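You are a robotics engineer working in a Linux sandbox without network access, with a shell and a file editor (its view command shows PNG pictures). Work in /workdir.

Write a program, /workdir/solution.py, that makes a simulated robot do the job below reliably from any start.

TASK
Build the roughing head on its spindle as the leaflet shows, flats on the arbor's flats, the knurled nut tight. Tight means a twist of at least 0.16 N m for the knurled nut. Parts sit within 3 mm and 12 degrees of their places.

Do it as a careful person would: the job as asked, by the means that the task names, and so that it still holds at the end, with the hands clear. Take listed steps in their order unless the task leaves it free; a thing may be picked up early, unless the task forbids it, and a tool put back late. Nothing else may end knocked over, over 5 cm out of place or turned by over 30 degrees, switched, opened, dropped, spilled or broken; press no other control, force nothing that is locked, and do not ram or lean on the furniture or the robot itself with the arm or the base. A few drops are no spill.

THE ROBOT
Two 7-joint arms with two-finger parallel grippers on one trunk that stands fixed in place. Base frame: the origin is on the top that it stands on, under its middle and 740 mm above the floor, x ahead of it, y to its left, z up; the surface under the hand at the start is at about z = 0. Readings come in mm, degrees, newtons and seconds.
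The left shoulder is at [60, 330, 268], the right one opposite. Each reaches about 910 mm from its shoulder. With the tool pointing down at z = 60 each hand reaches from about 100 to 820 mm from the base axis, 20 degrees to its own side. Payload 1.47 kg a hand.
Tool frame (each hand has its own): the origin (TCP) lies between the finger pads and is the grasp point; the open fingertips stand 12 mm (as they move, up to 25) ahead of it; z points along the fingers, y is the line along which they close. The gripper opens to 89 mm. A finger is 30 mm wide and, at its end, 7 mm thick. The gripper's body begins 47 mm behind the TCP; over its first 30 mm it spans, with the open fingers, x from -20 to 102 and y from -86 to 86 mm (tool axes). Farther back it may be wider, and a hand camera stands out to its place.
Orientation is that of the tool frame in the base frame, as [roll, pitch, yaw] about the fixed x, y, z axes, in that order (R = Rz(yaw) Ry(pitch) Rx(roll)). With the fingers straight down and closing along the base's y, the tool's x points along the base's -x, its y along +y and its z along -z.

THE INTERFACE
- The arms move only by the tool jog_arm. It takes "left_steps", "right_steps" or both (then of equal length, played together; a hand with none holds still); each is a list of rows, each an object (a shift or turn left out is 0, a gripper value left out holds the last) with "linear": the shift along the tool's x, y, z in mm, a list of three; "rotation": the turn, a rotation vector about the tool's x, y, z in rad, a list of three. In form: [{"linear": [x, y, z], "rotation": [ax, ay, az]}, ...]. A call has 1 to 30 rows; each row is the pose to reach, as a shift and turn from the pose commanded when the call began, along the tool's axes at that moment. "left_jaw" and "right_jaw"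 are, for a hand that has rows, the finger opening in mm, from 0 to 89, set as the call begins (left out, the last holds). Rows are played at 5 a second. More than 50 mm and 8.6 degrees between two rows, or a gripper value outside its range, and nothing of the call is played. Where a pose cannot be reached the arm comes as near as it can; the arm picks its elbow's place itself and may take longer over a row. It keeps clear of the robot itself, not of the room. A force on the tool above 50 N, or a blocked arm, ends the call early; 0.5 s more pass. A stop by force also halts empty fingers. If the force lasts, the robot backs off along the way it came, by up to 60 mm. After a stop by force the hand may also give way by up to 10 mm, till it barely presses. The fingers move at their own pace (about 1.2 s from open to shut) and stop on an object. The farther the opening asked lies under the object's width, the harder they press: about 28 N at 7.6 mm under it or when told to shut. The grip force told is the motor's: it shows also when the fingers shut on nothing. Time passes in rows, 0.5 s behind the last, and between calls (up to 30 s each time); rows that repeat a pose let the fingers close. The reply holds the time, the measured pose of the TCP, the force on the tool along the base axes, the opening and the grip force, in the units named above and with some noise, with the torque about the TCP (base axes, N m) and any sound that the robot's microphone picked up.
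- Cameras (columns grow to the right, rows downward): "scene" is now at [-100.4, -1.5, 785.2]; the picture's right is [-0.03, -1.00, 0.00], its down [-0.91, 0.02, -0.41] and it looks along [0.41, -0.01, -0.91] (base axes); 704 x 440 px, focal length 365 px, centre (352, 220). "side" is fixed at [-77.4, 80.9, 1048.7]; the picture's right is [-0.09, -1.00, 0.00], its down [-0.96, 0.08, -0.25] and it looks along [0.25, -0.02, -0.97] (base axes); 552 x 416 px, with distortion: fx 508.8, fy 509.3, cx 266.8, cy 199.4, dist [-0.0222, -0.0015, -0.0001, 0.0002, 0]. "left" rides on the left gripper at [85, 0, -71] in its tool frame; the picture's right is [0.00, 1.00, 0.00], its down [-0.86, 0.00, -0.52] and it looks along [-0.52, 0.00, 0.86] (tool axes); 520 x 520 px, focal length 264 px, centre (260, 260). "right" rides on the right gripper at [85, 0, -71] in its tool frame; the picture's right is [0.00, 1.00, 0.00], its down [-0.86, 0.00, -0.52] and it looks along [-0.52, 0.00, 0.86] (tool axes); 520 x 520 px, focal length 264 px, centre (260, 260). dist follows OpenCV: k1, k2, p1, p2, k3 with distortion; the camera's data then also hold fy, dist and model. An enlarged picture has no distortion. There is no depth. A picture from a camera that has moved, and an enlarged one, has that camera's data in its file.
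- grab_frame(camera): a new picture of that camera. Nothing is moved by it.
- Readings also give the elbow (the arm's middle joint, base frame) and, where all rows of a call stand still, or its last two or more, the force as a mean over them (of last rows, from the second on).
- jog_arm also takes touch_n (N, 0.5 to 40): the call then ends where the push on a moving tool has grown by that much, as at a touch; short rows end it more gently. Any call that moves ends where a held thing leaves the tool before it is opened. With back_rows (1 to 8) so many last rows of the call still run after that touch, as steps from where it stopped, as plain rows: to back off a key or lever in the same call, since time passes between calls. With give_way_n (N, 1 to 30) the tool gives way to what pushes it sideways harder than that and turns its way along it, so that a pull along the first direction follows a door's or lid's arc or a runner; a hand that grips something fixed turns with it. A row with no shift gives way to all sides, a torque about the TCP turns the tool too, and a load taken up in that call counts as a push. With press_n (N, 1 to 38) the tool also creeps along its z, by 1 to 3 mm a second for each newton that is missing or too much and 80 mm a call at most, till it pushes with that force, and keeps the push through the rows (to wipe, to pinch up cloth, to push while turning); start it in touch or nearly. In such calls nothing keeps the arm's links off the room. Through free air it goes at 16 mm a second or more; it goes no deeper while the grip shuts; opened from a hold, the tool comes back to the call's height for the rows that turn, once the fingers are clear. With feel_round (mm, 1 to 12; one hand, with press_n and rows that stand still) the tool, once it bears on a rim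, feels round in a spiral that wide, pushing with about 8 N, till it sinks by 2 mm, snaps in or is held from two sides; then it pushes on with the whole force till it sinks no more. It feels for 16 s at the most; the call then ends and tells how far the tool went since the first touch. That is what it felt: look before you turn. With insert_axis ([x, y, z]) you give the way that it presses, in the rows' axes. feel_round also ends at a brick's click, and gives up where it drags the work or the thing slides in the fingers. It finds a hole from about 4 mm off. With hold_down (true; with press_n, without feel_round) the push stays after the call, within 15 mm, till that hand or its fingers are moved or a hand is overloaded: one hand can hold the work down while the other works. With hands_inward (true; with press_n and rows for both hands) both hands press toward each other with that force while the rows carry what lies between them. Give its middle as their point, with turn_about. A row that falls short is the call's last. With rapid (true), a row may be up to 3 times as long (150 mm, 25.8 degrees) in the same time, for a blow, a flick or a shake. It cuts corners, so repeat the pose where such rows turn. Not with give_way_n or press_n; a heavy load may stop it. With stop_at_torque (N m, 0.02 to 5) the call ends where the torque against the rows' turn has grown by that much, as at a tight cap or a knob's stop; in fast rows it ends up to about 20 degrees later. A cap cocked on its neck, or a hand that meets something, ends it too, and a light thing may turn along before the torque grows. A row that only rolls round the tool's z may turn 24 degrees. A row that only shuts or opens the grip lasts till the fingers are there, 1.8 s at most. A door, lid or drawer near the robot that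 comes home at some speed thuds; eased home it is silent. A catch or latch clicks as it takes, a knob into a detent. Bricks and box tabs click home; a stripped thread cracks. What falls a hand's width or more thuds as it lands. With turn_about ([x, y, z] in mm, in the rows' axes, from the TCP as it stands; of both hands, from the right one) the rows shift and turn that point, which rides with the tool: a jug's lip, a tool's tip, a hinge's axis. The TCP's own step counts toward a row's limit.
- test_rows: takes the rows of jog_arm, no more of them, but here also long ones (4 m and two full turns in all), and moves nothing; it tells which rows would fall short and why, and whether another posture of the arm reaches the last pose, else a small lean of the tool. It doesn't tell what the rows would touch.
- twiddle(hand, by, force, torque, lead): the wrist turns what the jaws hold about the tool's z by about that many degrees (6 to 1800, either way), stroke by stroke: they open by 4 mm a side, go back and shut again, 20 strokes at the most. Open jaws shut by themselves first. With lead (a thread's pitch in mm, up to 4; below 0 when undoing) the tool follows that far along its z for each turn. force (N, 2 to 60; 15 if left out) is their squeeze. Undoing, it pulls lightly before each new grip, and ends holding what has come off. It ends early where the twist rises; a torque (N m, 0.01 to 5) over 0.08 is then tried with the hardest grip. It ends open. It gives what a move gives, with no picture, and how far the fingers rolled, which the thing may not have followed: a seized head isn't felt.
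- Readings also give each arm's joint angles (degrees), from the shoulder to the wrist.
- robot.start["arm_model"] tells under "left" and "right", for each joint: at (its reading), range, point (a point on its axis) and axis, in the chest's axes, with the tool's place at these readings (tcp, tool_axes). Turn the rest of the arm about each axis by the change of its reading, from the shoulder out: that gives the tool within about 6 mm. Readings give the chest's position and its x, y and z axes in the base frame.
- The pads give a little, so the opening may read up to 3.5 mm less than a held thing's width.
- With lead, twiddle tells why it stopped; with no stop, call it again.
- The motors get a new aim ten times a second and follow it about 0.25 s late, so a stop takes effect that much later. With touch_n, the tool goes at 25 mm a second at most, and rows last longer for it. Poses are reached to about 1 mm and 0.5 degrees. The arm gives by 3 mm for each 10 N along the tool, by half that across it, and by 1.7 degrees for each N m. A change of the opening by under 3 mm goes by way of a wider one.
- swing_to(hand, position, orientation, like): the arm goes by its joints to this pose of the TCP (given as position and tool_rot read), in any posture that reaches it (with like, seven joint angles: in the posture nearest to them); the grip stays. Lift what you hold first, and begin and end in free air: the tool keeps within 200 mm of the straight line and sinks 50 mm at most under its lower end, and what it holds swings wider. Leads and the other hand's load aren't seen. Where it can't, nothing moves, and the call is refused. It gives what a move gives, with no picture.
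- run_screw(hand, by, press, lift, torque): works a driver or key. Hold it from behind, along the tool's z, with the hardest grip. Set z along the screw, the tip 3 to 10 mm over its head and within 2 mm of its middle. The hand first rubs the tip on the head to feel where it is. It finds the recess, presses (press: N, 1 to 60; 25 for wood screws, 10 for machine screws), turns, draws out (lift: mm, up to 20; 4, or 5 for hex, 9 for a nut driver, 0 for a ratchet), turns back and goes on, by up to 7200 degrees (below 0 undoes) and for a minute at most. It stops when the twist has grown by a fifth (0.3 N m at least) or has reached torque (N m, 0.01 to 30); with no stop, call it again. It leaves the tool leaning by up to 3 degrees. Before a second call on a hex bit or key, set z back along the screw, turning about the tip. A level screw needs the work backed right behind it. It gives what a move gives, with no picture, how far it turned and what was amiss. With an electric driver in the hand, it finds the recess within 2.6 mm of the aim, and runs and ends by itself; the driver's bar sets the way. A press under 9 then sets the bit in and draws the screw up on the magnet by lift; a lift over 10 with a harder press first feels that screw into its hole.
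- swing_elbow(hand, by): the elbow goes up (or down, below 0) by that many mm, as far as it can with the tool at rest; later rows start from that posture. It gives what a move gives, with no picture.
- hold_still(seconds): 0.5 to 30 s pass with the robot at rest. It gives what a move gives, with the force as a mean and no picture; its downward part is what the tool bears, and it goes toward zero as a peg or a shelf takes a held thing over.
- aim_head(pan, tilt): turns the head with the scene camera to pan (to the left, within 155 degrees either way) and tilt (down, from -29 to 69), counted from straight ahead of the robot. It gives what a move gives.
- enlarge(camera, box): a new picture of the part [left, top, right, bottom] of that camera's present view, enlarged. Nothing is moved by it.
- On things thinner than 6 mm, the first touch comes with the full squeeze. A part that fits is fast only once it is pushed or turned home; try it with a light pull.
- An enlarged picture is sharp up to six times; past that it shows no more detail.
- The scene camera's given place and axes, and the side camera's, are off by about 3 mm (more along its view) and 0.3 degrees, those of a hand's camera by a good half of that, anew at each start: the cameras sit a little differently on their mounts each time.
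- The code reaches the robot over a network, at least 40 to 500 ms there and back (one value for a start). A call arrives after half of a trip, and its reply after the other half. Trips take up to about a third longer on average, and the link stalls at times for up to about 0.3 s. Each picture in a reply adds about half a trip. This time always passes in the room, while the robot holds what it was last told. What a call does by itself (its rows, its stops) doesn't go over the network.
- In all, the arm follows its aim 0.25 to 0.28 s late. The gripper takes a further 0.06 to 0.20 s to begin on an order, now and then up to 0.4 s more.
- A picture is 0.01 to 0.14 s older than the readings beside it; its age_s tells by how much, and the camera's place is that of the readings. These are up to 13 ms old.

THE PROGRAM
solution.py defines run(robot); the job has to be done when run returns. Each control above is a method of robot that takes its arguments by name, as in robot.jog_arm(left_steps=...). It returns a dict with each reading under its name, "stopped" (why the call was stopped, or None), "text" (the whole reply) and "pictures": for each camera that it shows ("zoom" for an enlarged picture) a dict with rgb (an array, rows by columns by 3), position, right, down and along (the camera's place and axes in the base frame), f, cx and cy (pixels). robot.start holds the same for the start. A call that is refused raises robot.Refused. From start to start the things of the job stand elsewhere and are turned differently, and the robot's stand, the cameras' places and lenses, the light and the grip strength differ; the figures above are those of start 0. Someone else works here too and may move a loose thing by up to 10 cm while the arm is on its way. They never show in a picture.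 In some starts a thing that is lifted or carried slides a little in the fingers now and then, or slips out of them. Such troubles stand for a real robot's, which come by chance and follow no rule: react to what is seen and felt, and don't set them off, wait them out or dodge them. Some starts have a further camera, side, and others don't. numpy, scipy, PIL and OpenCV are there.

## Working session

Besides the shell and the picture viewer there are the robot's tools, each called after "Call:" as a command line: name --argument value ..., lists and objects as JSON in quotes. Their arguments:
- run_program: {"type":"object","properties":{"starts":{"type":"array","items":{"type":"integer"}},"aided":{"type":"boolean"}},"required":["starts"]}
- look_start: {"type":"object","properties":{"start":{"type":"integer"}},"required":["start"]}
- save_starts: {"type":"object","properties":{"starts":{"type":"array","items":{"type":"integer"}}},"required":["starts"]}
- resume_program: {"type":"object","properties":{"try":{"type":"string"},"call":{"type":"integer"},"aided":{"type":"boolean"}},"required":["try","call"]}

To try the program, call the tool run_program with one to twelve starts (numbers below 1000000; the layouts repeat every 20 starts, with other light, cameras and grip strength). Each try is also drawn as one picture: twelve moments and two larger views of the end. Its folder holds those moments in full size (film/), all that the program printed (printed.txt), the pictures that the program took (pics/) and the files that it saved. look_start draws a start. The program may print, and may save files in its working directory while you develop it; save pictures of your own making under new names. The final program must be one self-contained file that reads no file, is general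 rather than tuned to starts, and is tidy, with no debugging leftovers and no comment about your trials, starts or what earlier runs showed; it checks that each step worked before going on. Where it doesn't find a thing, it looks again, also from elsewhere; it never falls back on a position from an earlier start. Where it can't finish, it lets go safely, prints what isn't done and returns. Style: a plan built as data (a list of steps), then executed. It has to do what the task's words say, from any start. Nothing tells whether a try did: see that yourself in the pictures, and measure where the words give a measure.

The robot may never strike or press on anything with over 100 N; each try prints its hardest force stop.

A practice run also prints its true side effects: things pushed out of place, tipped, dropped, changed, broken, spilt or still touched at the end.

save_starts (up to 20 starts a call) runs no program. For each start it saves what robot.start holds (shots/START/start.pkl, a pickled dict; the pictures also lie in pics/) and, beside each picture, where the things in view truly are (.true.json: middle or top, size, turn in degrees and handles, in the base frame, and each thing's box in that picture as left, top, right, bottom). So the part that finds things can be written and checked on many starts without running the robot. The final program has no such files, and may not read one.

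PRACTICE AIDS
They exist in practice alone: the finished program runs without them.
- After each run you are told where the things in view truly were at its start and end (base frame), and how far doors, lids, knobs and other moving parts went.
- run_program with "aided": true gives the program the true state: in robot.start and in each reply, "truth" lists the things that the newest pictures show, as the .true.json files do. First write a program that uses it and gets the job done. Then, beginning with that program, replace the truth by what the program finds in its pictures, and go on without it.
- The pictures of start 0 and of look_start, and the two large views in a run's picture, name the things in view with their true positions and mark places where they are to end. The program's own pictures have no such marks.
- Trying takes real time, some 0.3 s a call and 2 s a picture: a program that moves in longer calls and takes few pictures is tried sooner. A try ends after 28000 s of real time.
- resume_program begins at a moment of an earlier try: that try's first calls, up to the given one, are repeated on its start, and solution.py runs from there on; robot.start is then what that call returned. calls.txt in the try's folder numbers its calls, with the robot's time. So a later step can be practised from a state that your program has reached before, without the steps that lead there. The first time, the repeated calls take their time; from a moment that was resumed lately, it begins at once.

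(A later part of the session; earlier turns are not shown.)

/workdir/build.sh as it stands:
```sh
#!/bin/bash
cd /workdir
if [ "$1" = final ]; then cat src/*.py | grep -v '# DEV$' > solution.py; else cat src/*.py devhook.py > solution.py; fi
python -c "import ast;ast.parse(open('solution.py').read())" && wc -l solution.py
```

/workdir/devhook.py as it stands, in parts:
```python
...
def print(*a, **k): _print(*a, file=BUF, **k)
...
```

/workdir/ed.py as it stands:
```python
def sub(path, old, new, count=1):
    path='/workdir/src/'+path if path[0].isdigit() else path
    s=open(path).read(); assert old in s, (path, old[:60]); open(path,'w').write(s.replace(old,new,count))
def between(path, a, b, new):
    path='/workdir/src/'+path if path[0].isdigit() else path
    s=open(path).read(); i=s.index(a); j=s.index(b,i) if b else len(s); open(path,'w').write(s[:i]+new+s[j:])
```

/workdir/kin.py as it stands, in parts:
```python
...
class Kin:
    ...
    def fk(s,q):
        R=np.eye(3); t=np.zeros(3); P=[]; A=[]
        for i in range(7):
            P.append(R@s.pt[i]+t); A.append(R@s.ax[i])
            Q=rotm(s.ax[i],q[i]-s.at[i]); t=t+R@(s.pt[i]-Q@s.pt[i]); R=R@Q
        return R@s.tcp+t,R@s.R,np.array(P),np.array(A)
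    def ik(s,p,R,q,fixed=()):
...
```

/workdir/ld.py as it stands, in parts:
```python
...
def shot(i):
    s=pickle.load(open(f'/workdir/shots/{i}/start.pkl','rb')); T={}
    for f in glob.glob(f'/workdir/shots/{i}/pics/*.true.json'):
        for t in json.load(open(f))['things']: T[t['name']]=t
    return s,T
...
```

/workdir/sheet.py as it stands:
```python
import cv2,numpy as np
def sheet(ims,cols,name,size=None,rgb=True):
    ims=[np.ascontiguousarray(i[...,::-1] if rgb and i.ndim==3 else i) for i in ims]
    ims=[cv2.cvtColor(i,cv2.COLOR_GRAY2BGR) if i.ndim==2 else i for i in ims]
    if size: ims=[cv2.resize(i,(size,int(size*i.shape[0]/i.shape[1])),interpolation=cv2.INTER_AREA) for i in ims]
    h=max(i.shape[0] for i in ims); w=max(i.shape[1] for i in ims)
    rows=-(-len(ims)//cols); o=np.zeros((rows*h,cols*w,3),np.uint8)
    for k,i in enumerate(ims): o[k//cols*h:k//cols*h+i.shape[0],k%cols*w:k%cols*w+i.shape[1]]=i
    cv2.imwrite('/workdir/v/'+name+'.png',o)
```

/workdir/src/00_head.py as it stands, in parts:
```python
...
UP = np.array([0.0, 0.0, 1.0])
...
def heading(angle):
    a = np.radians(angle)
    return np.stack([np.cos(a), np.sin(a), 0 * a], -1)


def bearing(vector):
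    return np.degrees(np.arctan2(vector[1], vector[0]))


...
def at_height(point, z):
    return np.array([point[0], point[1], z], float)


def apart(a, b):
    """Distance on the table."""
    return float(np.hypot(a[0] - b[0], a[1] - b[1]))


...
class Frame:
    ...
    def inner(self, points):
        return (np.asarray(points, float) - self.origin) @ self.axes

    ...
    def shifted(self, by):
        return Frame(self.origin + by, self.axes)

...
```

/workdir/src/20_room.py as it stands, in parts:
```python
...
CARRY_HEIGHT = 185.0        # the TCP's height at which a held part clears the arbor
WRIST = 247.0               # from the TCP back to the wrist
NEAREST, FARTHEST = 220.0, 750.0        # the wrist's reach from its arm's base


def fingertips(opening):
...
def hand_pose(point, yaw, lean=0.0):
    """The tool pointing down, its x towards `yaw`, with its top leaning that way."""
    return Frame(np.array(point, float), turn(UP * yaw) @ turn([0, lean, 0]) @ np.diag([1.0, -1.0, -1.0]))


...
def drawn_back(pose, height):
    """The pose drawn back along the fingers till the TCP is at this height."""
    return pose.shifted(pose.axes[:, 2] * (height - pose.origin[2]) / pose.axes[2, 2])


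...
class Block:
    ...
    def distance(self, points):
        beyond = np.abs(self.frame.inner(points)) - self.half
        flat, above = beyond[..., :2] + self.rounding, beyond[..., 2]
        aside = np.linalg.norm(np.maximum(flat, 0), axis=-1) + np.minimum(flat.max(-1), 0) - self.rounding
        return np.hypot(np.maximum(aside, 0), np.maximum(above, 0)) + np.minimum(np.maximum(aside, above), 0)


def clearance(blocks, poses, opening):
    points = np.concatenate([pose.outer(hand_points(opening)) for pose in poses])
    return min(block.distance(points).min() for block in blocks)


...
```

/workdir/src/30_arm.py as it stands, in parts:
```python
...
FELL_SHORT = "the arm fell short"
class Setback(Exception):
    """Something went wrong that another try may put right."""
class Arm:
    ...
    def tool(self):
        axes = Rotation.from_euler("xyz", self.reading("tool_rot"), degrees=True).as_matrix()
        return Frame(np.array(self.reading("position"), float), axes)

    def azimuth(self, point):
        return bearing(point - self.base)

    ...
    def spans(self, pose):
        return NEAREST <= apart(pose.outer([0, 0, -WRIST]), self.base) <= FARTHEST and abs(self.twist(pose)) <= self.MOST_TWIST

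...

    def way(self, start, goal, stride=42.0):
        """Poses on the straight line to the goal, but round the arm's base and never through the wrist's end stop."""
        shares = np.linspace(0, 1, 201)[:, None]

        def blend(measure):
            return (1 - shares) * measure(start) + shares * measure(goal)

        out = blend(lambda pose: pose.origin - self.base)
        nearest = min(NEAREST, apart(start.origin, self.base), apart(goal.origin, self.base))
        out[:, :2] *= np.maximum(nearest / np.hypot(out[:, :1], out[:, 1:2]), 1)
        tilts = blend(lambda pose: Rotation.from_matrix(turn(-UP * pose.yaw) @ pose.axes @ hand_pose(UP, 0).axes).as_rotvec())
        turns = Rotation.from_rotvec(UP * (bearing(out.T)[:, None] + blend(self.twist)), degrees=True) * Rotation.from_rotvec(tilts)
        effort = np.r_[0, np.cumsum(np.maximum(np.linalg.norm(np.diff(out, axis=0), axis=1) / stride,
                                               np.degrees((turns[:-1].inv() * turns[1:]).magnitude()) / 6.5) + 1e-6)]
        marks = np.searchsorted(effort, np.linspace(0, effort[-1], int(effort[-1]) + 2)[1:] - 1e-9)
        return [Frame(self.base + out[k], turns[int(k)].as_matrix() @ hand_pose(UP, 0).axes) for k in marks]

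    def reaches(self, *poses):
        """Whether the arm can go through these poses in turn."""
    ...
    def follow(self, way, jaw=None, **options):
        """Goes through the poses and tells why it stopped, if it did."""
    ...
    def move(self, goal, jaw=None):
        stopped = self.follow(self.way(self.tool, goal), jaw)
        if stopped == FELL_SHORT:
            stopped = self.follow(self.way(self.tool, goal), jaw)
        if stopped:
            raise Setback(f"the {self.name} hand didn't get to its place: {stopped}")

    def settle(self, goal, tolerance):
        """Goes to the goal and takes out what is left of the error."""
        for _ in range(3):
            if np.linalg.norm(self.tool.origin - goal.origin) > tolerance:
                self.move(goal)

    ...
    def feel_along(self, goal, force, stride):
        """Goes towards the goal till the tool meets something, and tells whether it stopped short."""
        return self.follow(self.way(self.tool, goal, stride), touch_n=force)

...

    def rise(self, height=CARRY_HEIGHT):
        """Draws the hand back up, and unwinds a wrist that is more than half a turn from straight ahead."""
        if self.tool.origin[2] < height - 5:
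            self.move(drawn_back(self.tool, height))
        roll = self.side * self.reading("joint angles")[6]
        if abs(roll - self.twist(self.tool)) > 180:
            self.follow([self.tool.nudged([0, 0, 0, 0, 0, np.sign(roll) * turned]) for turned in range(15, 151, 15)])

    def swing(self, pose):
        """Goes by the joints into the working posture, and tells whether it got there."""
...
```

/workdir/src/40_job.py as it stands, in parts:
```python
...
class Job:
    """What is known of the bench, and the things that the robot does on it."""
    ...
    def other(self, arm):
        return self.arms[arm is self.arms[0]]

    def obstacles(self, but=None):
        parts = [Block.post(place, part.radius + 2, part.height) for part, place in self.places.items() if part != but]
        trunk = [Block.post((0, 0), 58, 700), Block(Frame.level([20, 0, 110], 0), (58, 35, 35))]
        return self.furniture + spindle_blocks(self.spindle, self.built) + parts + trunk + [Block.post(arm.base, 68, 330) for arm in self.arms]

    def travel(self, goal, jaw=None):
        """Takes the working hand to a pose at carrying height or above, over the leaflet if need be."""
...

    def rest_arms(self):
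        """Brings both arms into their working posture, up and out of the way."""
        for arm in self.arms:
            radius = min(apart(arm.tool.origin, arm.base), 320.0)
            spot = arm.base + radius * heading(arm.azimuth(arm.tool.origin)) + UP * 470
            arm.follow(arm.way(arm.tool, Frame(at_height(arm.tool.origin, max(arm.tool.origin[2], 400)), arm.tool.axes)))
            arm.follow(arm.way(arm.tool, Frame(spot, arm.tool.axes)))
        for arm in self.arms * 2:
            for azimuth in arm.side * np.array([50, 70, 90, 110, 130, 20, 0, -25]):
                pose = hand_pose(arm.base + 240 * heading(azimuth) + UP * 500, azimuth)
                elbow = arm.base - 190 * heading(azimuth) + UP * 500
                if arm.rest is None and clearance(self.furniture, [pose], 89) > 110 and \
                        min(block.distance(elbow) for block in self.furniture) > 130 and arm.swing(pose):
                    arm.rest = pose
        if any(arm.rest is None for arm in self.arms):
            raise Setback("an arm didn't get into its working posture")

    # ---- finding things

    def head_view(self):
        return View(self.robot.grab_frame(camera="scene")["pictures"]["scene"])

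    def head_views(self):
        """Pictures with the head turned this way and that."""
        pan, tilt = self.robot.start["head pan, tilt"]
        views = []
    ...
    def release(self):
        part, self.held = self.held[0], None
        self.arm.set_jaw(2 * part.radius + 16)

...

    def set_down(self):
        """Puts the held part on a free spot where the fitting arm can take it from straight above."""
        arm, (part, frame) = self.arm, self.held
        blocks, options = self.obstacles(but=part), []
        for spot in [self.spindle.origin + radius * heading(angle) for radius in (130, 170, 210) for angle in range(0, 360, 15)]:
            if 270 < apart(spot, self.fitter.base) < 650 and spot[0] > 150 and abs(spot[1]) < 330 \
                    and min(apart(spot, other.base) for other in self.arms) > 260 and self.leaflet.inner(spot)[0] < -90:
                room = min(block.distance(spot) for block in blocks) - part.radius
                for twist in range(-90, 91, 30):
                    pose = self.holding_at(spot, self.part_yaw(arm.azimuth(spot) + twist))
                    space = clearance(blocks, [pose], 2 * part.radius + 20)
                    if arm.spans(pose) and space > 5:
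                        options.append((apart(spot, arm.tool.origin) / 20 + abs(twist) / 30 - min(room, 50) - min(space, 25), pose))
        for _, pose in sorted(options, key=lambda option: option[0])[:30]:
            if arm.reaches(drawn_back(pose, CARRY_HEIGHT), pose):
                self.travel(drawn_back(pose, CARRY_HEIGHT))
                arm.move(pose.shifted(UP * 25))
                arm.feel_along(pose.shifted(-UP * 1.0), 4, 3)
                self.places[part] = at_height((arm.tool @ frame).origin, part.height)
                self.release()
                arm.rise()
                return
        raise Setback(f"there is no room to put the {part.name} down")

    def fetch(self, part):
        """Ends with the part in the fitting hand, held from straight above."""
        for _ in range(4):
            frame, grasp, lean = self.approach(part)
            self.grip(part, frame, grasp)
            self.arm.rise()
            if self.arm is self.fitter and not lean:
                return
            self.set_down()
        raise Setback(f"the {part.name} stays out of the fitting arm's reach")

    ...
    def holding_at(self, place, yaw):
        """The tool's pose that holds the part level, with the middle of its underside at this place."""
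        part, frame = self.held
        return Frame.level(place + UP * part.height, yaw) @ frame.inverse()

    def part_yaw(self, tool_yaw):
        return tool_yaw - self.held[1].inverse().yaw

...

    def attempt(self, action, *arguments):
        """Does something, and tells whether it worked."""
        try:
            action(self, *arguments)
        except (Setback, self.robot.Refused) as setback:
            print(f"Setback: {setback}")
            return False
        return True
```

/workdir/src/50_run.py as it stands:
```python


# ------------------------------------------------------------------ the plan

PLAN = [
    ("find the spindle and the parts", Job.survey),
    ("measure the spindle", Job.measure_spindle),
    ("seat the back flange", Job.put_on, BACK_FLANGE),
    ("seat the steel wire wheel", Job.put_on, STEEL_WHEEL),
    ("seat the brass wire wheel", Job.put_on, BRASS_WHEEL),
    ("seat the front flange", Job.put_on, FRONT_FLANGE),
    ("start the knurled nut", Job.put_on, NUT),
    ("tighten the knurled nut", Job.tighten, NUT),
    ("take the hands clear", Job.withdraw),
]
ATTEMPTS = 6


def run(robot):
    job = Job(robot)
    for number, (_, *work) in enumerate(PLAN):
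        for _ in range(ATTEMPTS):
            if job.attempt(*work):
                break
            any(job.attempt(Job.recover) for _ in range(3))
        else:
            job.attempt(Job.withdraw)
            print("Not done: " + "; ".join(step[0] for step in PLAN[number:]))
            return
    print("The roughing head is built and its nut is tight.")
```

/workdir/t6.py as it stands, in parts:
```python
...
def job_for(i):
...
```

View /workdir/v/a.png

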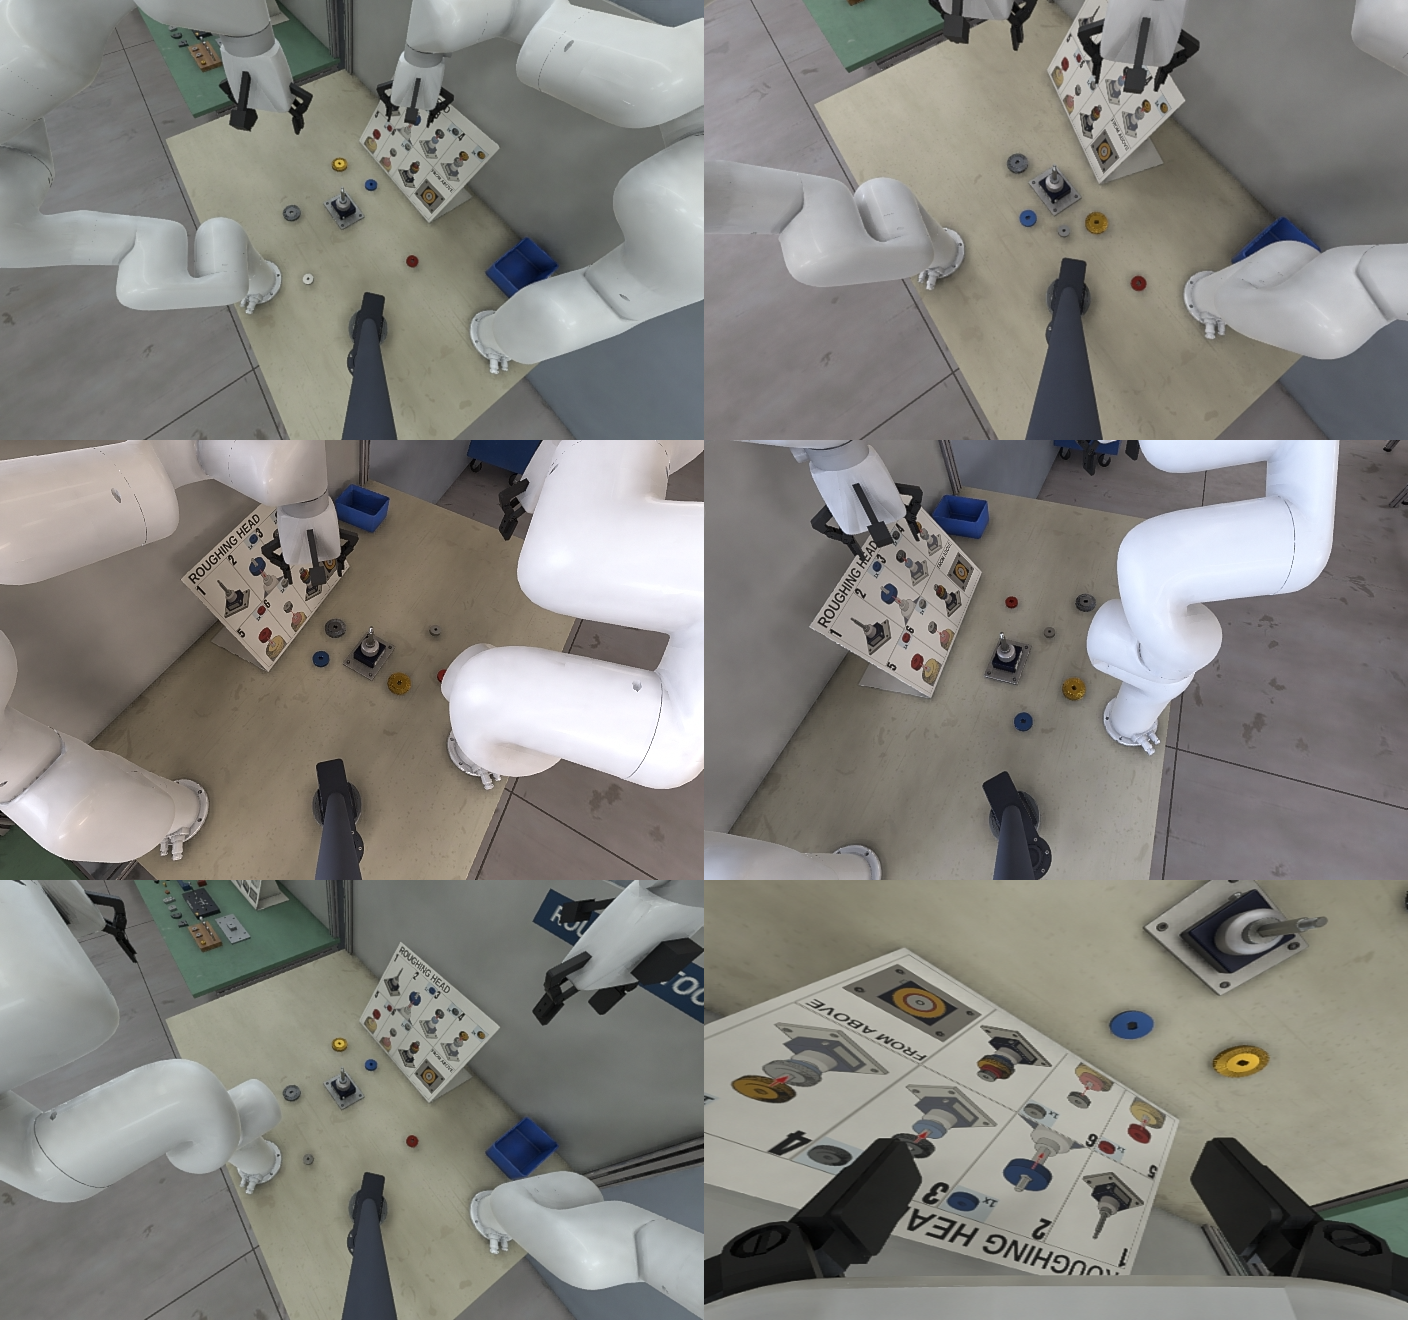

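```bash
cd /workdir; cat > t10.py <<'E'
from ld import *
Rot=Rotation
exec(open('kin.py').read())
for i in range(20):
    s,T=shot(i); print(i,np.round(s['left_joint angles']),np.round(s['right_joint angles']))
s,T=shot(0); K=Kin(s,'right')
for r,z in ((240,500),(320,500),(380,480),(420,450),(200,560),(150,600)):
    p=hand_pose(np.array([60,-330,z])+r*heading(0),0); q=K.ik(p.origin,p.axes,[0,-30,0,100,0,100,0],fixed=(2,))
    print(r,z,q,None if q is None else K.fk(q)[2][[1,3,5]].ravel())
E
python t10.py; cat t6.py
```

```text
0 [  55.  -48.  -32.  130.  -23.   94. -148.] [  44.  -16.    4.  104.    1.   91. -133.]
1 [  43.    4.    7.   96.   -0.   80. -130.] [-67. -27.  35. 107.  15.  96. 147.]
2 [  51.   -2.    5.   95.    0.   87. -124.] [-49. -36.  20. 126.  11.  88. 146.]
3 [  32.    9.    8.   90.   -1.   81. -140.] [-59. -23.  22. 115.   8.  86. 140.]
4 [  41.    2.    7.  103.   -0.   74. -132.] [-71. -24.  40. 102.  15.  96. 148.]
5 [  44.  -16.    4.  104.    1.   91. -132.] [-60. -11.  41. 110.   7.  79. 159.]
6 [-49. -24.  16. 123.   7.  80. 144.] [  33.   12.    9.   82.   -2.   87. -138.]
7 [  35.    2.   12.   90.   -0.   87. -133.] [-60. -31.  27. 126.  14.  83. 142.]
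8 [  34.   11.    8.   88.   -2.   81. -138.] [-70. -21.  40. 102.  14.  94. 150.]
9 [  37.   -3.    6.   92.    0.   91. -137.] [-55. -42.  34. 129.  22.  88. 151.]
10 [  62.  -50.  -23.  123.  -18.  104. -137.] [  28.    8.   12.   93.   -2.   79. -139.]
11 [  44.    4.    4.  102.   -0.   74. -131.] [-51. -39.  29. 130.  18.  85. 151.]
12 [  38.    1.    8.   86.   -0.   93. -135.] [-70. -22.  40. 103.  14.  93. 148.]
13 [  39.    3.    8.   86.   -0.   91. -133.] [-55. -37.  25. 127.  15.  87. 145.]
14 [  52.  -33.  -17.  116.   -9.   95. -144.] [  44.  -16.    4.  110.    1.   87. -132.]
15 [  42.    3.    6.  103.   -0.   74. -132.] [-55. -41.  22. 122.  14.  96. 144.]
16 [  39.   12.    2.   80.   -0.   88. -139.] [-56. -21.  29. 105.  10.  94. 152.]
17 [  31.    7.    8.   88.   -1.   85. -141.] [-68. -16.  41. 112.  11.  80. 150.]
18 [-38. -35.  20. 131.  12.  83. 157.] [  43.    4.    6.   91.   -0.   84. -131.]
19 [  36.   12.    7.   86.   -2.   81. -137.] [-64. -26.  30. 113.  13.  89. 143.]
240 500 [  0.02 -33.95   0.   100.71   0.   113.24   0.03] [  60.   -330.    268.    -60.1  -330.03  540.38  224.06 -329.91  746.8 ]
320 500 [  0.01 -20.58   0.    91.35   0.   109.23   0.02] [  60.   -330.    268.      6.16 -330.01  560.78  304.07 -329.9   746.8 ]
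380 480 [  0.01 -11.69   0.    87.11   0.   104.57   0.02] [  60.   -330.    268.     52.04 -329.99  565.58  364.07 -329.9   726.81]
420 450 [ 0.01 -6.6   0.   87.33  0.   99.27  0.02] [  60.   -330.    268.     78.46 -329.99  565.11  404.06 -329.9   696.8 ]
200 560 [  0.02 -31.79   0.    86.28   0.   125.51   0.03] [  60.   -330.    268.    -49.75 -330.04  544.72  184.07 -329.91  806.8 ]
150 600 [  0.03 -31.21   0.    74.98   0.   136.22   0.04] [  60.   -330.    268.    -46.94 -330.06  545.82  134.07 -329.93  846.8 ]
from ld import *
import os
class R: pass
def job_for(i):
    s,T=shot(i); r=R(); r.start=s; j=Job(r)
    f=f'v/fix{i}.pkl'
    if not os.path.exists(f):
        j.find_fixtures([View(s['pictures'][n]) for n in ('scene','left','right')]); pickle.dump([(k.origin,k.axes) for k in (j.leaflet,j.spindle)],open(f,'wb'))
    j.leaflet,j.spindle=[Frame(*k) for k in pickle.load(open(f,'rb'))]
    j.furniture=[leaflet_block(j.leaflet),wall_block(j.leaflet,j.spindle)]+find_bins(View(s['pictures']['scene']))
    j.places={p:at_height(T[p.name]['centre'],p.height) for p in PARTS}
    return j
if __name__=='__main__':
  for i in range(20):
    j=job_for(i)
    for p in PARTS:
        place=j.places[p]; arm=min(j.arms,key=lambda a:apart(a.base,place)); r=apart(arm.base,place)
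        if r<228:
            B=j.obstacles(but=p); nat=[];fl=[]
            for lean in (0,8,14,20,26,32):
                for tw in range(-140,141,10):
                    g=grasp_pose(p,place,arm.azimuth(place)+tw,lean); w=apart(g.outer([0,0,-WRIST]),arm.base)
                    if w<138: continue
                    room=clearance(B,[g,drawn_back(g,100),drawn_back(g,185)],2*p.radius+20)
                    if w>=220: nat.append((round(min(room,20)),-lean,tw))
                    if abs(tw)<=40 and lean<=14: fl.append((round(min(room,20)),-lean,tw))
            if max(nat)[0]<16 or max(nat)[1]<-20: print(i,arm.name[0],p.name[:5],round(r),'nat',max(nat),'flip',max(fl),'***' if max(nat)[0]<8 else '')
        del j.places[p]; j.built.append(p)
```

```bash
cd /workdir; python - <<'E'
from ed import *
J='40_job.py'; A='30_arm.py'
between(J,'    def rest_arms','    # ---- finding things','''    def rest_poses(self, arm):
        """Poses up and out of the way that an arm can swing to without passing near the wall."""
        start = np.array([apart(arm.tool.origin, arm.base), arm.azimuth(arm.tool.origin)])
        for radius, outward in ((380, 55), (380, 80), (300, 55), (240, 20), (240, 0), (220, -25), (220, -45)):
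            sweep = [arm.base + r * heading(a) + UP * 480 for r, a in np.linspace(start, (radius, arm.side * outward), 8)[2:]]
            if min(block.distance(np.array(sweep)).min() for block in self.furniture) > 125:
                yield hand_pose(sweep[-1], arm.side * outward)

    def rest_arms(self):
        """Brings both arms into their working posture, up and out of the way."""
        for arm in self.arms:
            spot = arm.base + min(apart(arm.tool.origin, arm.base), 320.0) * heading(arm.azimuth(arm.tool.origin))
            arm.shift_to(at_height(arm.tool.origin, max(arm.tool.origin[2], 400)))
            arm.shift_to(at_height(spot, 470))
        for arm in self.arms * 2:
            arm.rest = arm.rest or next((pose for pose in self.rest_poses(arm) if arm.swing(pose)), None)
        if any(arm.rest is None for arm in self.arms):
            raise Setback("an arm didn't get into its working posture")

''')
sub(A,'''    def settle(self''','''    def shift_to(self, point):
        """Goes straight to a point without turning, and tells why it stopped, if it did."""
        rows = int(np.linalg.norm(point - self.tool.origin) / 42) + 1
        return self.follow([Frame(step, self.tool.axes) for step in np.linspace(self.tool.origin, point, rows + 1)[1:]])

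    def settle(self''')
between(A,'    def rise(','        roll = ','''    def rise(self, height=CARRY_HEIGHT):
        """Draws the hand back up, and unwinds a wrist that is more than half a turn from straight ahead."""
        goal = drawn_back(self.tool, height).origin
        for _ in range(5):
            if self.tool.origin[2] < height - 6 and self.shift_to(goal) == FELL_SHORT and self.tool.origin[2] > 60:
                goal = goal + 35 * heading(bearing(OPEN_GROUND - goal))
        if self.tool.origin[2] < height - 6:
            raise Setback(f"the {self.name} hand can't rise")
''')
sub('20_room.py','''NEAREST, FARTHEST = 220.0, 750.0        # the wrist's reach from its arm's base
''','''NEAREST, FARTHEST = 220.0, 750.0        # the wrist's reach from its arm's base
OPEN_GROUND = np.array([330.0, 0.0, 0.0])       # where neither arm is near the robot's body
''')
between(A,'    def way(','        tilts = ','''    def way(self, start, goal, stride=42.0):
        """Poses on the straight line to the goal, but round the robot's body and never through the wrist's end stop."""
        shares = np.linspace(0, 1, 401)[:, None]

        def blend(measure):
            return (1 - shares) * measure(start) + shares * measure(goal)

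        points = blend(lambda pose: pose.origin)
        for centre, radius in ((np.zeros(3), 190.0), (self.base * [1, -1, 1], 260.0), (self.base, NEAREST)):
            least = blend(lambda pose: min(radius, apart(pose.origin, centre)))
            out = (points - centre) * [1, 1, 0]
            points += out * np.maximum(least / np.linalg.norm(out, axis=1, keepdims=True) - 1, 0)
        out = points - self.base
''')
between(J,'    def set_down','    def fetch','''    def lay(self, pose):
        """Lowers the held part to the table and lets go."""
        arm, (part, frame) = self.arm, self.held
        arm.feel_along(pose.shifted(-UP * 1.0), 4, 3)
        self.places[part] = at_height((arm.tool @ frame).origin, part.height)
        self.release()
        arm.rise()

    def set_down(self):
        """Puts the held part on a free spot where the fitting arm can take it from straight above."""
        arm, part = self.arm, self.held[0]
        blocks, options = self.obstacles(but=part), []
        for spot in [self.spindle.origin + radius * heading(angle) for radius in (130, 170, 210) for angle in range(0, 360, 15)]:
            if 270 < apart(spot, self.fitter.base) < 650 and spot[0] > 150 and abs(spot[1]) < 330 \\
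                    and min(apart(spot, other.base) for other in self.arms) > 260 and self.leaflet.inner(spot)[0] < -90:
                room = min(block.distance(spot) for block in blocks) - part.radius
                for twist in range(-90, 91, 30):
                    pose = self.holding_at(spot, self.part_yaw(arm.azimuth(spot) + twist))
                    space = clearance(blocks, [pose], 2 * part.radius + 20)
                    if arm.spans(pose) and space > 5:
                        options.append((apart(spot, arm.tool.origin) / 20 + abs(twist) / 30 - min(room, 50) - min(space, 25), pose))
        for _, pose in sorted(options, key=lambda option: option[0])[:30]:
            if arm.reaches(drawn_back(pose, CARRY_HEIGHT), pose):
                self.travel(drawn_back(pose, CARRY_HEIGHT))
                arm.move(pose.shifted(UP * 25))
                return self.lay(pose)
        raise Setback(f"there is no room to put the {part.name} down")

''')
sub(J,'''    def attempt(self''','''    def let_go(self):
        """Lowers a part that couldn't be put anywhere else right where the hand is."""
        if self.held:
            frame = self.arm.tool @ self.held[1]
            self.lay(self.holding_at(at_height(frame.origin, 0), frame.yaw))

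    def attempt(self''')
sub('50_run.py','''            any(job.attempt(Job.recover) for _ in range(3))
''','''            any(job.attempt(remedy) for remedy in REMEDIES)
''')
sub('50_run.py','ATTEMPTS = 6\n','ATTEMPTS = 8\nREMEDIES = [Job.recover, Job.recover, Job.recover, Job.let_go]\n')
E
cat > t10.py <<'E'
from t6 import *
for i in range(20):
    j=job_for(i); out=[]
    for arm in j.arms:
        spot = arm.base + min(apart(arm.tool.origin, arm.base), 320.0) * heading(arm.azimuth(arm.tool.origin))
        arm.reply=dict(arm.reply); arm.reply[arm.name+'_position']=at_height(spot,470)
        out.append([(round(apart(p.origin,arm.base)),round(arm.side*p.yaw)) for p in j.rest_poses(arm)][:2])
    print(i,out)
E
python t10.py; ./build.sh
```

```text
0 [[(380, 55), (380, 80)], [(380, 55), (380, 80)]]
1 [[(380, 55), (380, 80)], [(380, 55), (380, 80)]]
2 [[(380, 55), (380, 80)], [(380, 55), (380, 80)]]
3 [[(380, 55), (380, 80)], [(380, 55), (380, 80)]]
4 [[(380, 55), (380, 80)], [(380, 55), (380, 80)]]
5 [[(380, 55), (380, 80)], [(380, 55), (380, 80)]]
6 [[(380, 55), (380, 80)], [(380, 55), (380, 80)]]
7 [[(380, 55), (380, 80)], [(380, 55), (380, 80)]]
8 [[(380, 55), (380, 80)], [(380, 55), (380, 80)]]
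9 [[(380, 55), (380, 80)], [(380, 55), (380, 80)]]
10 [[(380, 55), (380, 80)], [(220, -25), (220, -45)]]
11 [[(380, 55), (380, 80)], [(380, 55), (380, 80)]]
12 [[(380, 55), (380, 80)], [(380, 55), (380, 80)]]
13 [[(380, 55), (380, 80)], [(380, 55), (380, 80)]]
14 [[(380, 55), (380, 80)], [(220, -45)]]
15 [[(220, -25), (220, -45)], [(380, 55), (380, 80)]]
16 [[(220, -45)], [(380, 55), (380, 80)]]
17 [[(380, 55), (380, 80)], [(380, 55), (380, 80)]]
18 [[(380, 55), (380, 80)], [(380, 55), (380, 80)]]
19 [[(380, 55), (380, 80)], [(380, 55), (380, 80)]]
1294 solution.py
```

```bash
cd /workdir; python - <<'E'
from ed import *
J='40_job.py'
sub(J,'''        for radius, outward in ((380, 55), (380, 80), (300, 55), (240, 20), (240, 0), (220, -25), (220, -45)):
            sweep = [arm.base + r * heading(a) + UP * 480 for r, a in np.linspace(start, (radius, arm.side * outward), 8)[2:]]
''','''        for radius, outward, height in ((380, 55, 480), (380, 80, 480), (300, 55, 500), (200, 20, 580), (200, 0, 580),
                                        (200, -20, 580), (200, -35, 580), (200, -50, 580)):
            sweep = [arm.base + r * heading(a) + UP * height for r, a in np.linspace(start, (radius, arm.side * outward), 8)[2:]]
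''')
E
python t10.py | sed -n '11p;15,17p'; ./build.sh
```

```text
10 [[(380, 55), (380, 80)], [(200, 0), (200, -20)]]
14 [[(380, 55), (380, 80)], [(200, -35), (200, -50)]]
15 [[(200, 0), (200, -20)], [(380, 55), (380, 80)]]
16 [[(200, -35), (200, -50)], [(380, 55), (380, 80)]]
1295 solution.py
```

Call:
run_program --starts '[4,10,11,12,13,14,15,16,17,18,19]'

```text
start 4: the program ran to its end; ended at 458 s after 190 calls; force stops 0; side effects: none; picture: runs/017_start4/film.png
truly, at the start (base frame, mm): back flange middle [149.0, -177.0, 6.0], turned -2.0 degrees; steel wire wheel middle [53.0, -113.0, 7.0], turned -15.0 degrees; brass wire wheel middle [320.0, 131.0, 7.0], turned -160.0 degrees; front flange middle [363.0, -278.0, 6.0], turned 69.0 degrees; knurled nut middle [230.0, -375.0, 8.0], turned -95.0 degrees; leaflet middle [550.0, -117.0, 133.0], turned -90.0 degrees; parts bin middle [550.0, -550.0, 35.0], turned -87.0 degrees
truly, at the end (base frame, mm): back flange middle [240.0, -99.0, 76.0], turned 90.0 degrees; steel wire wheel middle [240.0, -100.0, 88.0], turned -91.0 degrees; brass wire wheel middle [240.0, -100.0, 101.0], turned -89.0 degrees; front flange middle [240.0, -100.0, 113.0], turned 91.0 degrees; knurled nut middle [240.0, -100.0, 127.0], turned 69.0 degrees
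The roughing head is built and its nut is tight. cpu 49

start 10: the program ran to its end; ended at 395 s after 173 calls; force stops 0; side effects: none; picture: runs/017_start10/film.png
truly, at the start (base frame, mm): back flange middle [464.0, 79.0, 6.0], turned -167.0 degrees; steel wire wheel middle [297.0, 312.0, 7.0], turned 107.0 degrees; brass wire wheel middle [528.0, 208.0, 7.0], turned 65.0 degrees; front flange middle [217.0, -94.0, 6.0], turned -180.0 degrees; knurled nut middle [95.0, 193.0, 8.0], turned -107.0 degrees; leaflet middle [575.0, -53.0, 133.0], turned -136.0 degrees
truly, at the end (base frame, mm): back flange middle [346.0, 148.0, 76.0], turned -135.0 degrees; steel wire wheel middle [347.0, 149.0, 88.0], turned 43.0 degrees; brass wire wheel middle [347.0, 149.0, 101.0], turned 44.0 degrees; front flange middle [347.0, 149.0, 113.0], turned -138.0 degrees; knurled nut middle [346.0, 149.0, 127.0], turned 14.0 degrees
Setback: the fingers didn't get hold of the back flange
The roughing head is built and its nut is tight. cpu 47

start 11: the program ran to its end; ended at 474 s after 195 calls; force stops 0; side effects: none; picture: runs/017_start11/film.png
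truly, at the start (base frame, mm): back flange middle [105.0, 124.0, 6.0], turned -49.0 degrees; steel wire wheel middle [171.0, -34.0, 7.0], turned -138.0 degrees; brass wire wheel middle [370.0, -50.0, 7.0], turned 113.0 degrees; front flange middle [151.0, -200.0, 6.0], turned 72.0 degrees; knurled nut middle [253.0, -367.0, 8.0], turned 150.0 degrees; leaflet middle [556.0, -27.0, 133.0], turned -91.0 degrees; parts bin middle [600.0, -550.0, 35.0], turned -87.0 degrees
truly, at the end (base frame, mm): back flange middle [290.0, -99.0, 76.0], turned -94.0 degrees; steel wire wheel middle [290.0, -100.0, 88.0], turned 89.0 degrees; brass wire wheel middle [290.0, -99.0, 101.0], turned 89.0 degrees; front flange middle [290.0, -99.0, 113.0], turned 89.0 degrees; knurled nut middle [290.0, -100.0, 127.0], turned -87.0 degrees
Setback: the fingers didn't get hold of the steel wire wheel
The roughing head is built and its nut is tight. cpu 53

start 12: the program ran to its end; ended at 430 s after 147 calls; force stops 0; side effects: none; picture: runs/017_start12/film.png
truly, at the start (base frame, mm): back flange middle [285.0, 28.0, 6.0], turned -134.0 degrees; steel wire wheel middle [400.0, -319.0, 7.0], turned -82.0 degrees; brass wire wheel middle [395.0, -228.0, 7.0], turned -165.0 degrees; front flange middle [386.0, -59.0, 6.0], turned -175.0 degrees; knurled nut middle [205.0, -204.0, 8.0], turned 123.0 degrees; leaflet middle [573.0, -86.0, 133.0], turned -87.0 degrees; parts bin middle [600.0, -550.0, 35.0], turned -87.0 degrees
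truly, at the end (base frame, mm): back flange middle [290.0, -99.0, 76.0], turned -91.0 degrees; steel wire wheel middle [290.0, -99.0, 88.0], turned 90.0 degrees; brass wire wheel middle [290.0, -100.0, 101.0], turned -89.0 degrees; front flange middle [290.0, -100.0, 113.0], turned -88.0 degrees; knurled nut middle [290.0, -100.0, 127.0], turned -132.0 degrees
The roughing head is built and its nut is tight. cpu 40

start 13: the program ran to its end; ended at 374 s after 153 calls; force stops 0; side effects: none; picture: runs/017_start13/film.png
truly, at the start (base frame, mm): back flange middle [432.0, -231.0, 6.0], turned -44.0 degrees; steel wire wheel middle [159.0, -139.0, 7.0], turned -125.0 degrees; brass wire wheel middle [278.0, 48.0, 7.0], turned 166.0 degrees; front flange middle [259.0, -285.0, 6.0], turned 125.0 degrees; knurled nut middle [345.0, -24.0, 8.0], turned -55.0 degrees; leaflet middle [609.0, 8.0, 133.0], turned -82.0 degrees
truly, at the end (base frame, mm): back flange middle [340.0, -150.0, 76.0], turned -88.0 degrees; steel wire wheel middle [340.0, -150.0, 88.0], turned -88.0 degrees; brass wire wheel middle [340.0, -150.0, 101.0], turned 90.0 degrees; front flange middle [340.0, -150.0, 113.0], turned 91.0 degrees; knurled nut middle [340.0, -150.0, 127.0], turned 1.0 degrees
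Setback: the part slipped out of the fingers
Setback: the part slipped out of the fingers
The roughing head is built and its nut is tight. cpu 46

start 14: the program ran to its end; ended at 445 s after 196 calls; force stops 0; side effects: none; picture: runs/017_start14/film.png
truly, at the start (base frame, mm): back flange middle [185.0, 131.0, 6.0], turned 113.0 degrees; steel wire wheel middle [338.0, 191.0, 7.0], turned -22.0 degrees; brass wire wheel middle [201.0, -42.0, 7.0], turned -84.0 degrees; front flange middle [66.0, -160.0, 6.0], turned -19.0 degrees; knurled nut middle [164.0, 35.0, 8.0], turned 26.0 degrees; leaflet middle [542.0, -16.0, 133.0], turned -151.0 degrees
truly, at the end (base frame, mm): back flange middle [276.0, 78.0, 76.0], turned 44.0 degrees; steel wire wheel middle [276.0, 78.0, 88.0], turned 45.0 degrees; brass wire wheel middle [276.0, 77.0, 101.0], turned -136.0 degrees; front flange middle [276.0, 78.0, 113.0], turned 39.0 degrees; knurled nut middle [276.0, 78.0, 127.0], turned 98.0 degrees
Setback: the part slipped out of the fingers
The roughing head is built and its nut is tight. cpu 57

start 15: the program ran to its end; ended at 439 s after 176 calls; force stops 0; side effects: none; picture: runs/017_start15/film.png
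truly, at the start (base frame, mm): back flange middle [361.0, -22.0, 6.0], turned 81.0 degrees; steel wire wheel middle [448.0, -76.0, 7.0], turned 72.0 degrees; brass wire wheel middle [250.0, -203.0, 7.0], turned -42.0 degrees; front flange middle [246.0, -321.0, 6.0], turned 21.0 degrees; knurled nut middle [382.0, -341.0, 8.0], turned 21.0 degrees; leaflet middle [573.0, 49.0, 133.0], turned -41.0 degrees
truly, at the end (base frame, mm): back flange middle [346.0, -148.0, 76.0], turned 134.0 degrees; steel wire wheel middle [346.0, -148.0, 88.0], turned 134.0 degrees; brass wire wheel middle [346.0, -148.0, 101.0], turned -46.0 degrees; front flange middle [346.0, -148.0, 113.0], turned 134.0 degrees; knurled nut middle [346.0, -149.0, 127.0], turned 124.0 degrees
Setback: the part slipped out of the fingers
Setback: the part slipped out of the fingers
The roughing head is built and its nut is tight. cpu 51

start 16: the program ran to its end; ended at 447 s after 202 calls; force stops 0; side effects: none; picture: runs/017_start16/film.png
truly, at the start (base frame, mm): back flange middle [179.0, -107.0, 6.0], turned 50.0 degrees; steel wire wheel middle [408.0, -423.0, 7.0], turned 59.0 degrees; brass wire wheel middle [193.0, -254.0, 7.0], turned 177.0 degrees; front flange middle [514.0, -240.0, 6.0], turned -142.0 degrees; knurled nut middle [367.0, -282.0, 8.0], turned -104.0 degrees; leaflet middle [567.0, -3.0, 133.0], turned -41.0 degrees
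truly, at the end (base frame, mm): back flange middle [347.0, -148.0, 76.0], turned -45.0 degrees; steel wire wheel middle [346.0, -148.0, 88.0], turned 129.0 degrees; brass wire wheel middle [346.0, -148.0, 101.0], turned 135.0 degrees; front flange middle [346.0, -148.0, 113.0], turned -48.0 degrees; knurled nut middle [346.0, -149.0, 127.0], turned -146.0 degrees
Setback: the part slipped out of the fingers
Setback: the part slipped out of the fingers
Setback: the part slipped out of the fingers
The roughing head is built and its nut is tight. cpu 61

start 17: the program ran to its end; ended at 414 s after 183 calls; force stops 0; side effects: none; picture: runs/017_start17/film.png
truly, at the start (base frame, mm): back flange middle [129.0, -135.0, 6.0], turned -33.0 degrees; steel wire wheel middle [243.0, -307.0, 7.0], turned 76.0 degrees; brass wire wheel middle [200.0, 49.0, 7.0], turned 32.0 degrees; front flange middle [297.0, 88.0, 6.0], turned 22.0 degrees; knurled nut middle [377.0, -147.0, 8.0], turned 13.0 degrees; leaflet middle [556.0, -75.0, 133.0], turned -83.0 degrees; parts bin middle [600.0, -550.0, 35.0], turned -87.0 degrees
truly, at the end (base frame, mm): back flange middle [290.0, -99.0, 76.0], turned -92.0 degrees; steel wire wheel middle [290.0, -99.0, 88.0], turned 89.0 degrees; brass wire wheel middle [290.0, -100.0, 101.0], turned 90.0 degrees; front flange middle [290.0, -100.0, 113.0], turned 91.0 degrees; knurled nut middle [290.0, -100.0, 127.0], turned 147.0 degrees
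The roughing head is built and its nut is tight. cpu 48

start 18: the program ran to its end; ended at 440 s after 203 calls; force stops 0; side effects: none; picture: runs/017_start18/film.png
truly, at the start (base frame, mm): back flange middle [416.0, 323.0, 6.0], turned -146.0 degrees; steel wire wheel middle [251.0, 314.0, 7.0], turned 8.0 degrees; brass wire wheel middle [165.0, 213.0, 7.0], turned 135.0 degrees; front flange middle [303.0, -154.0, 6.0], turned 72.0 degrees; knurled nut middle [216.0, -81.0, 8.0], turned 85.0 degrees; leaflet middle [578.0, 211.0, 133.0], turned -86.0 degrees
truly, at the end (base frame, mm): back flange middle [290.0, 200.0, 76.0], turned -94.0 degrees; steel wire wheel middle [290.0, 199.0, 88.0], turned -91.0 degrees; brass wire wheel middle [290.0, 201.0, 101.0], turned 90.0 degrees; front flange middle [290.0, 199.0, 113.0], turned 90.0 degrees; knurled nut middle [290.0, 200.0, 127.0], turned -162.0 degrees
Setback: the part slipped out of the fingers
Setback: the front flange doesn't show in the fingers
The roughing head is built and its nut is tight. cpu 52

start 19: the program ran to its end; ended at 387 s after 165 calls; force stops 0; side effects: none; picture: runs/017_start19/film.png
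truly, at the start (base frame, mm): back flange middle [322.0, 104.0, 6.0], turned -121.0 degrees; steel wire wheel middle [480.0, -168.0, 7.0], turned -105.0 degrees; brass wire wheel middle [219.0, -104.0, 7.0], turned -149.0 degrees; front flange middle [400.0, -396.0, 6.0], turned -178.0 degrees; knurled nut middle [199.0, -203.0, 8.0], turned -52.0 degrees; leaflet middle [638.0, -130.0, 133.0], turned -87.0 degrees
truly, at the end (base frame, mm): back flange middle [340.0, -199.0, 76.0], turned -91.0 degrees; steel wire wheel middle [340.0, -199.0, 88.0], turned 89.0 degrees; brass wire wheel middle [340.0, -200.0, 101.0], turned -90.0 degrees; front flange middle [340.0, -199.0, 113.0], turned -89.0 degrees; knurled nut middle [340.0, -200.0, 127.0], turned 3.0 degrees
Setback: the fingers didn't get hold of the back flange
The roughing head is built and its nut is tight. cpu 47
```

```bash
cd /workdir; ls runs/017_start18 runs/017_start18/film | head -40; grep -B8 -A12 "doesn't show in" runs/017_start18/trace.txt | cut -c1-200; echo; grep -h 'feel_' runs/01[67]_*/trace.txt | sed 's/.*F\[/F[/' | cut -c1-150 | awk '{print}' | sed 's/.*STOP [0-9]*: //' | tr '\n' ';'; echo; grep -h SPINDLE runs/01[567]_*/trace.txt | sed 's/.*tilt \[0. 0.\]//'
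```

```text
runs/017_start18:
calls.txt
film
film.png
log.pkl
pics
printed.txt
solution.py
trace.txt

runs/017_start18/film:
00_0s.png
01_19s.png
02_46s.png
03_63s.png
04_84s.png
05_108s.png
06_130s.png
07_164s.png
08_194s.png
09_229s.png
10_283s.png
11_440s.png
   FIT#31 front flange [ 302.43 -154.86   12.15] yaw 71.8 tilt [-0.72  0.34] met 0.98 1.00 sup 1.73 
> grip front flange  
  209.4 l n6 touch=7 [303.8 -155.8 26.6] tw0 e[1.7 -1.6 1. ] F[0 0 1] T-0.01 o56.2
  210.2 l n1 [302.5 -154. 24.9] tw0 e[0.4 0.2 -0.7] F[0 0 0] T-0.05 o56.2
  212.0 l n3 jaw=24 [302.5 -154.1 25.1] tw0 e[0. -0.1 0.2] F[0 -1 0] T0.04 o35.4
  213.3 l n4 [301.3 -152.4 188.5] tw0 e[-0.2 1.6 3.5] F[1 -1 0] T0.00 o35.4
  215.8 l n9 [285.6 199.6 184. ] tw-15 e[-4.1 0. -0.9] F[1 1 1] T0.03 o24.2 heard: thud
   FIT#32 front flange None met 0.21 0.31 sup 0.55 [290.33 202.51 166.93] yaw 134.5 tilt [0.48 0.19]
Setback: the front flange doesn't show in the fingers
  218.4 l n3 jaw=89 [285.9 199.2 184.3] tw-15 e[0.3 -0.4 0.3] F[0 -1 0] T0.01 o89.0
   SIGHT#33 front 1.03 [299.9 111.2]
   SIGHT#34 knurl 0.11 [319.9 123.2]
   grasp left yaw -92 lean 0 [299.9 111.2  11. ]
  223.8 l n8 jaw=56 [305. 113. 182.4] tw-51 e[5.1 1.8 -2.6] F[0 0 0] T0.00 o56.4
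  224.5 l n1 jaw=56 [299. 110.2 184.6] tw-50 e[-0.9 -1. -0.4] F[0 0 -1] T-0.01 o56.4
   SIGHT#35 front 0.98 [297.9 111.2]
   SIGHT#36 knurl 0.25 [389.9 227.2]
  225.9 l n3 [298.8 109.7 75.3] tw-50 e[0.9 -1.5 -0.3] F[0 0 0] T0.00 o56.4
   FIT#37 front flange [297.32 110.33  11.68] yaw 79.5 tilt [-0.93  0.27] met 0.96 0.84 sup 1.68 
> grip front flange  
  229.0 l n7 touch=7 [296.1 111.8 26.8] tw-49 e[-1.2 1. 1.2] F[-1 1 -1] T-0.01 o56.4

SANK went: [-0.2, -2.1, -10.3];SANK went: [-1.4, 0.1, -45.3] stops so far: 2, the hardest at 61 N;SANK went: [-2.5, -0.2, -10.0] stops so far: 2, the hardest at 61 N;SANK went: [-2.1, 0.6, -7.9] stops so far: 2, the hardest at 61 N;SANK went: [-1.9, 0.2, -63.3];SANK went: [-0.8, -1.9, -6.7];SANK went: [0.5, 2.9, -47.0];SANK went: [-0.2, 2.0, -22.8];SANK went: [-2.4, 1.0, -15.9];SANK went: [-1.5, -2.3, -46.9];SANK went: [-0.9, -2.2, -23.0];SANK went: [-1.5, -1.6, -10.0];SANK went: [-0.4, -0.8, -6.2];SANK went: [-1.0, 0.7, -0.2];SANK went: [0.1, -2.0, -6.9];SANK went: [0.7, 2.2, -4.1];SANK went: [0.9, -1.5, -7.0];SANK went: [-0.5, -2.4, -47.3];SANK went: [-0.1, 2.1, -6.9];SANK went: [-3.3, -1.0, -26.2];SANK went: [-1.3, 1.8, -1.5];
 [ 239.65 -149.39   89.83    0.41    0.63    3.67    0.09    0.17    0.01] [0.95 0.9  0.93 0.94]
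 [347.   148.41  45.07  -0.89   0.13   2.86   0.25   0.    -0.02] [0.98 0.97 0.95 0.93]
 [ 240.21 -100.5    90.07   -0.07    1.62    2.      0.15   -0.03   -0.01] [0.97 0.94 0.98 0.94]
 [ 290.32 -100.17   90.01    0.73    2.66    1.75    0.26    0.11    0.07] [0.83 0.75 0.93 0.94]
 [289.48 199.59  90.08   0.01   2.72  -1.63   0.22   0.1    0.11] [0.91 0.92 0.95 0.96]
 [290.45 -99.25  90.21  -0.2    2.28   2.97   0.33   0.08   0.  ] [0.91 0.88 0.94 0.91]
 [ 290.2  -100.7    90.09    0.38    1.46   -5.15    0.14    0.09   -0.01] [0.95 0.94 0.96 0.94]
 [ 239.6  -100.18   89.94   -0.72    2.19   -1.25    0.13    0.12    0.13] [0.95 0.95 0.98 0.95]
 [346.83 148.67  45.06  -0.98   0.24   3.02   0.26  -0.01  -0.01] [0.97 0.94 0.97 0.89]
 [ 290.05 -100.06   90.11   -1.29    3.04    1.83    0.07   -0.06   -0.  ] [0.96 0.97 0.99 0.95]
 [289.17 -99.82  90.01   0.24   1.04   0.35   0.4    0.03  -0.01] [0.98 0.98 0.96 0.93]
 [ 339.76 -149.91   89.98   -0.55   -0.11   -0.08    0.23    0.03    0.06] [0.92 0.94 0.8  0.94]
 [276.04  77.3   45.02  -1.68  -1.03   2.48   0.28  -0.09   0.1 ] [0.97 0.97 0.93 0.99]
 [ 345.84 -147.91  134.86   -0.91   -0.08    2.48    0.31    0.17    0.19] [0.92 0.89 0.89 0.92]
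 [ 345.71 -148.4   135.08    0.55    0.94    1.6     0.25    0.05   -0.01] [0.87 0.9  0.83 0.92]
 [290.02 -99.81  89.86  -0.94  -0.15   2.45   0.18   0.14   0.11] [0.93 0.96 0.96 0.95]
 [289.28 199.35  89.84   0.19   0.94  -1.47   0.26  -0.12   0.05] [0.99 0.97 0.97 0.9 ]
 [ 339.75 -199.52   89.69   -0.19    1.27    3.23    0.12    0.03    0.16] [0.99 0.95 0.96 0.89]
 [ 240.28 -100.44   90.06   -0.03    1.6     2.12    0.15   -0.03   -0.01] [0.95 0.97 0.99 0.94]
```

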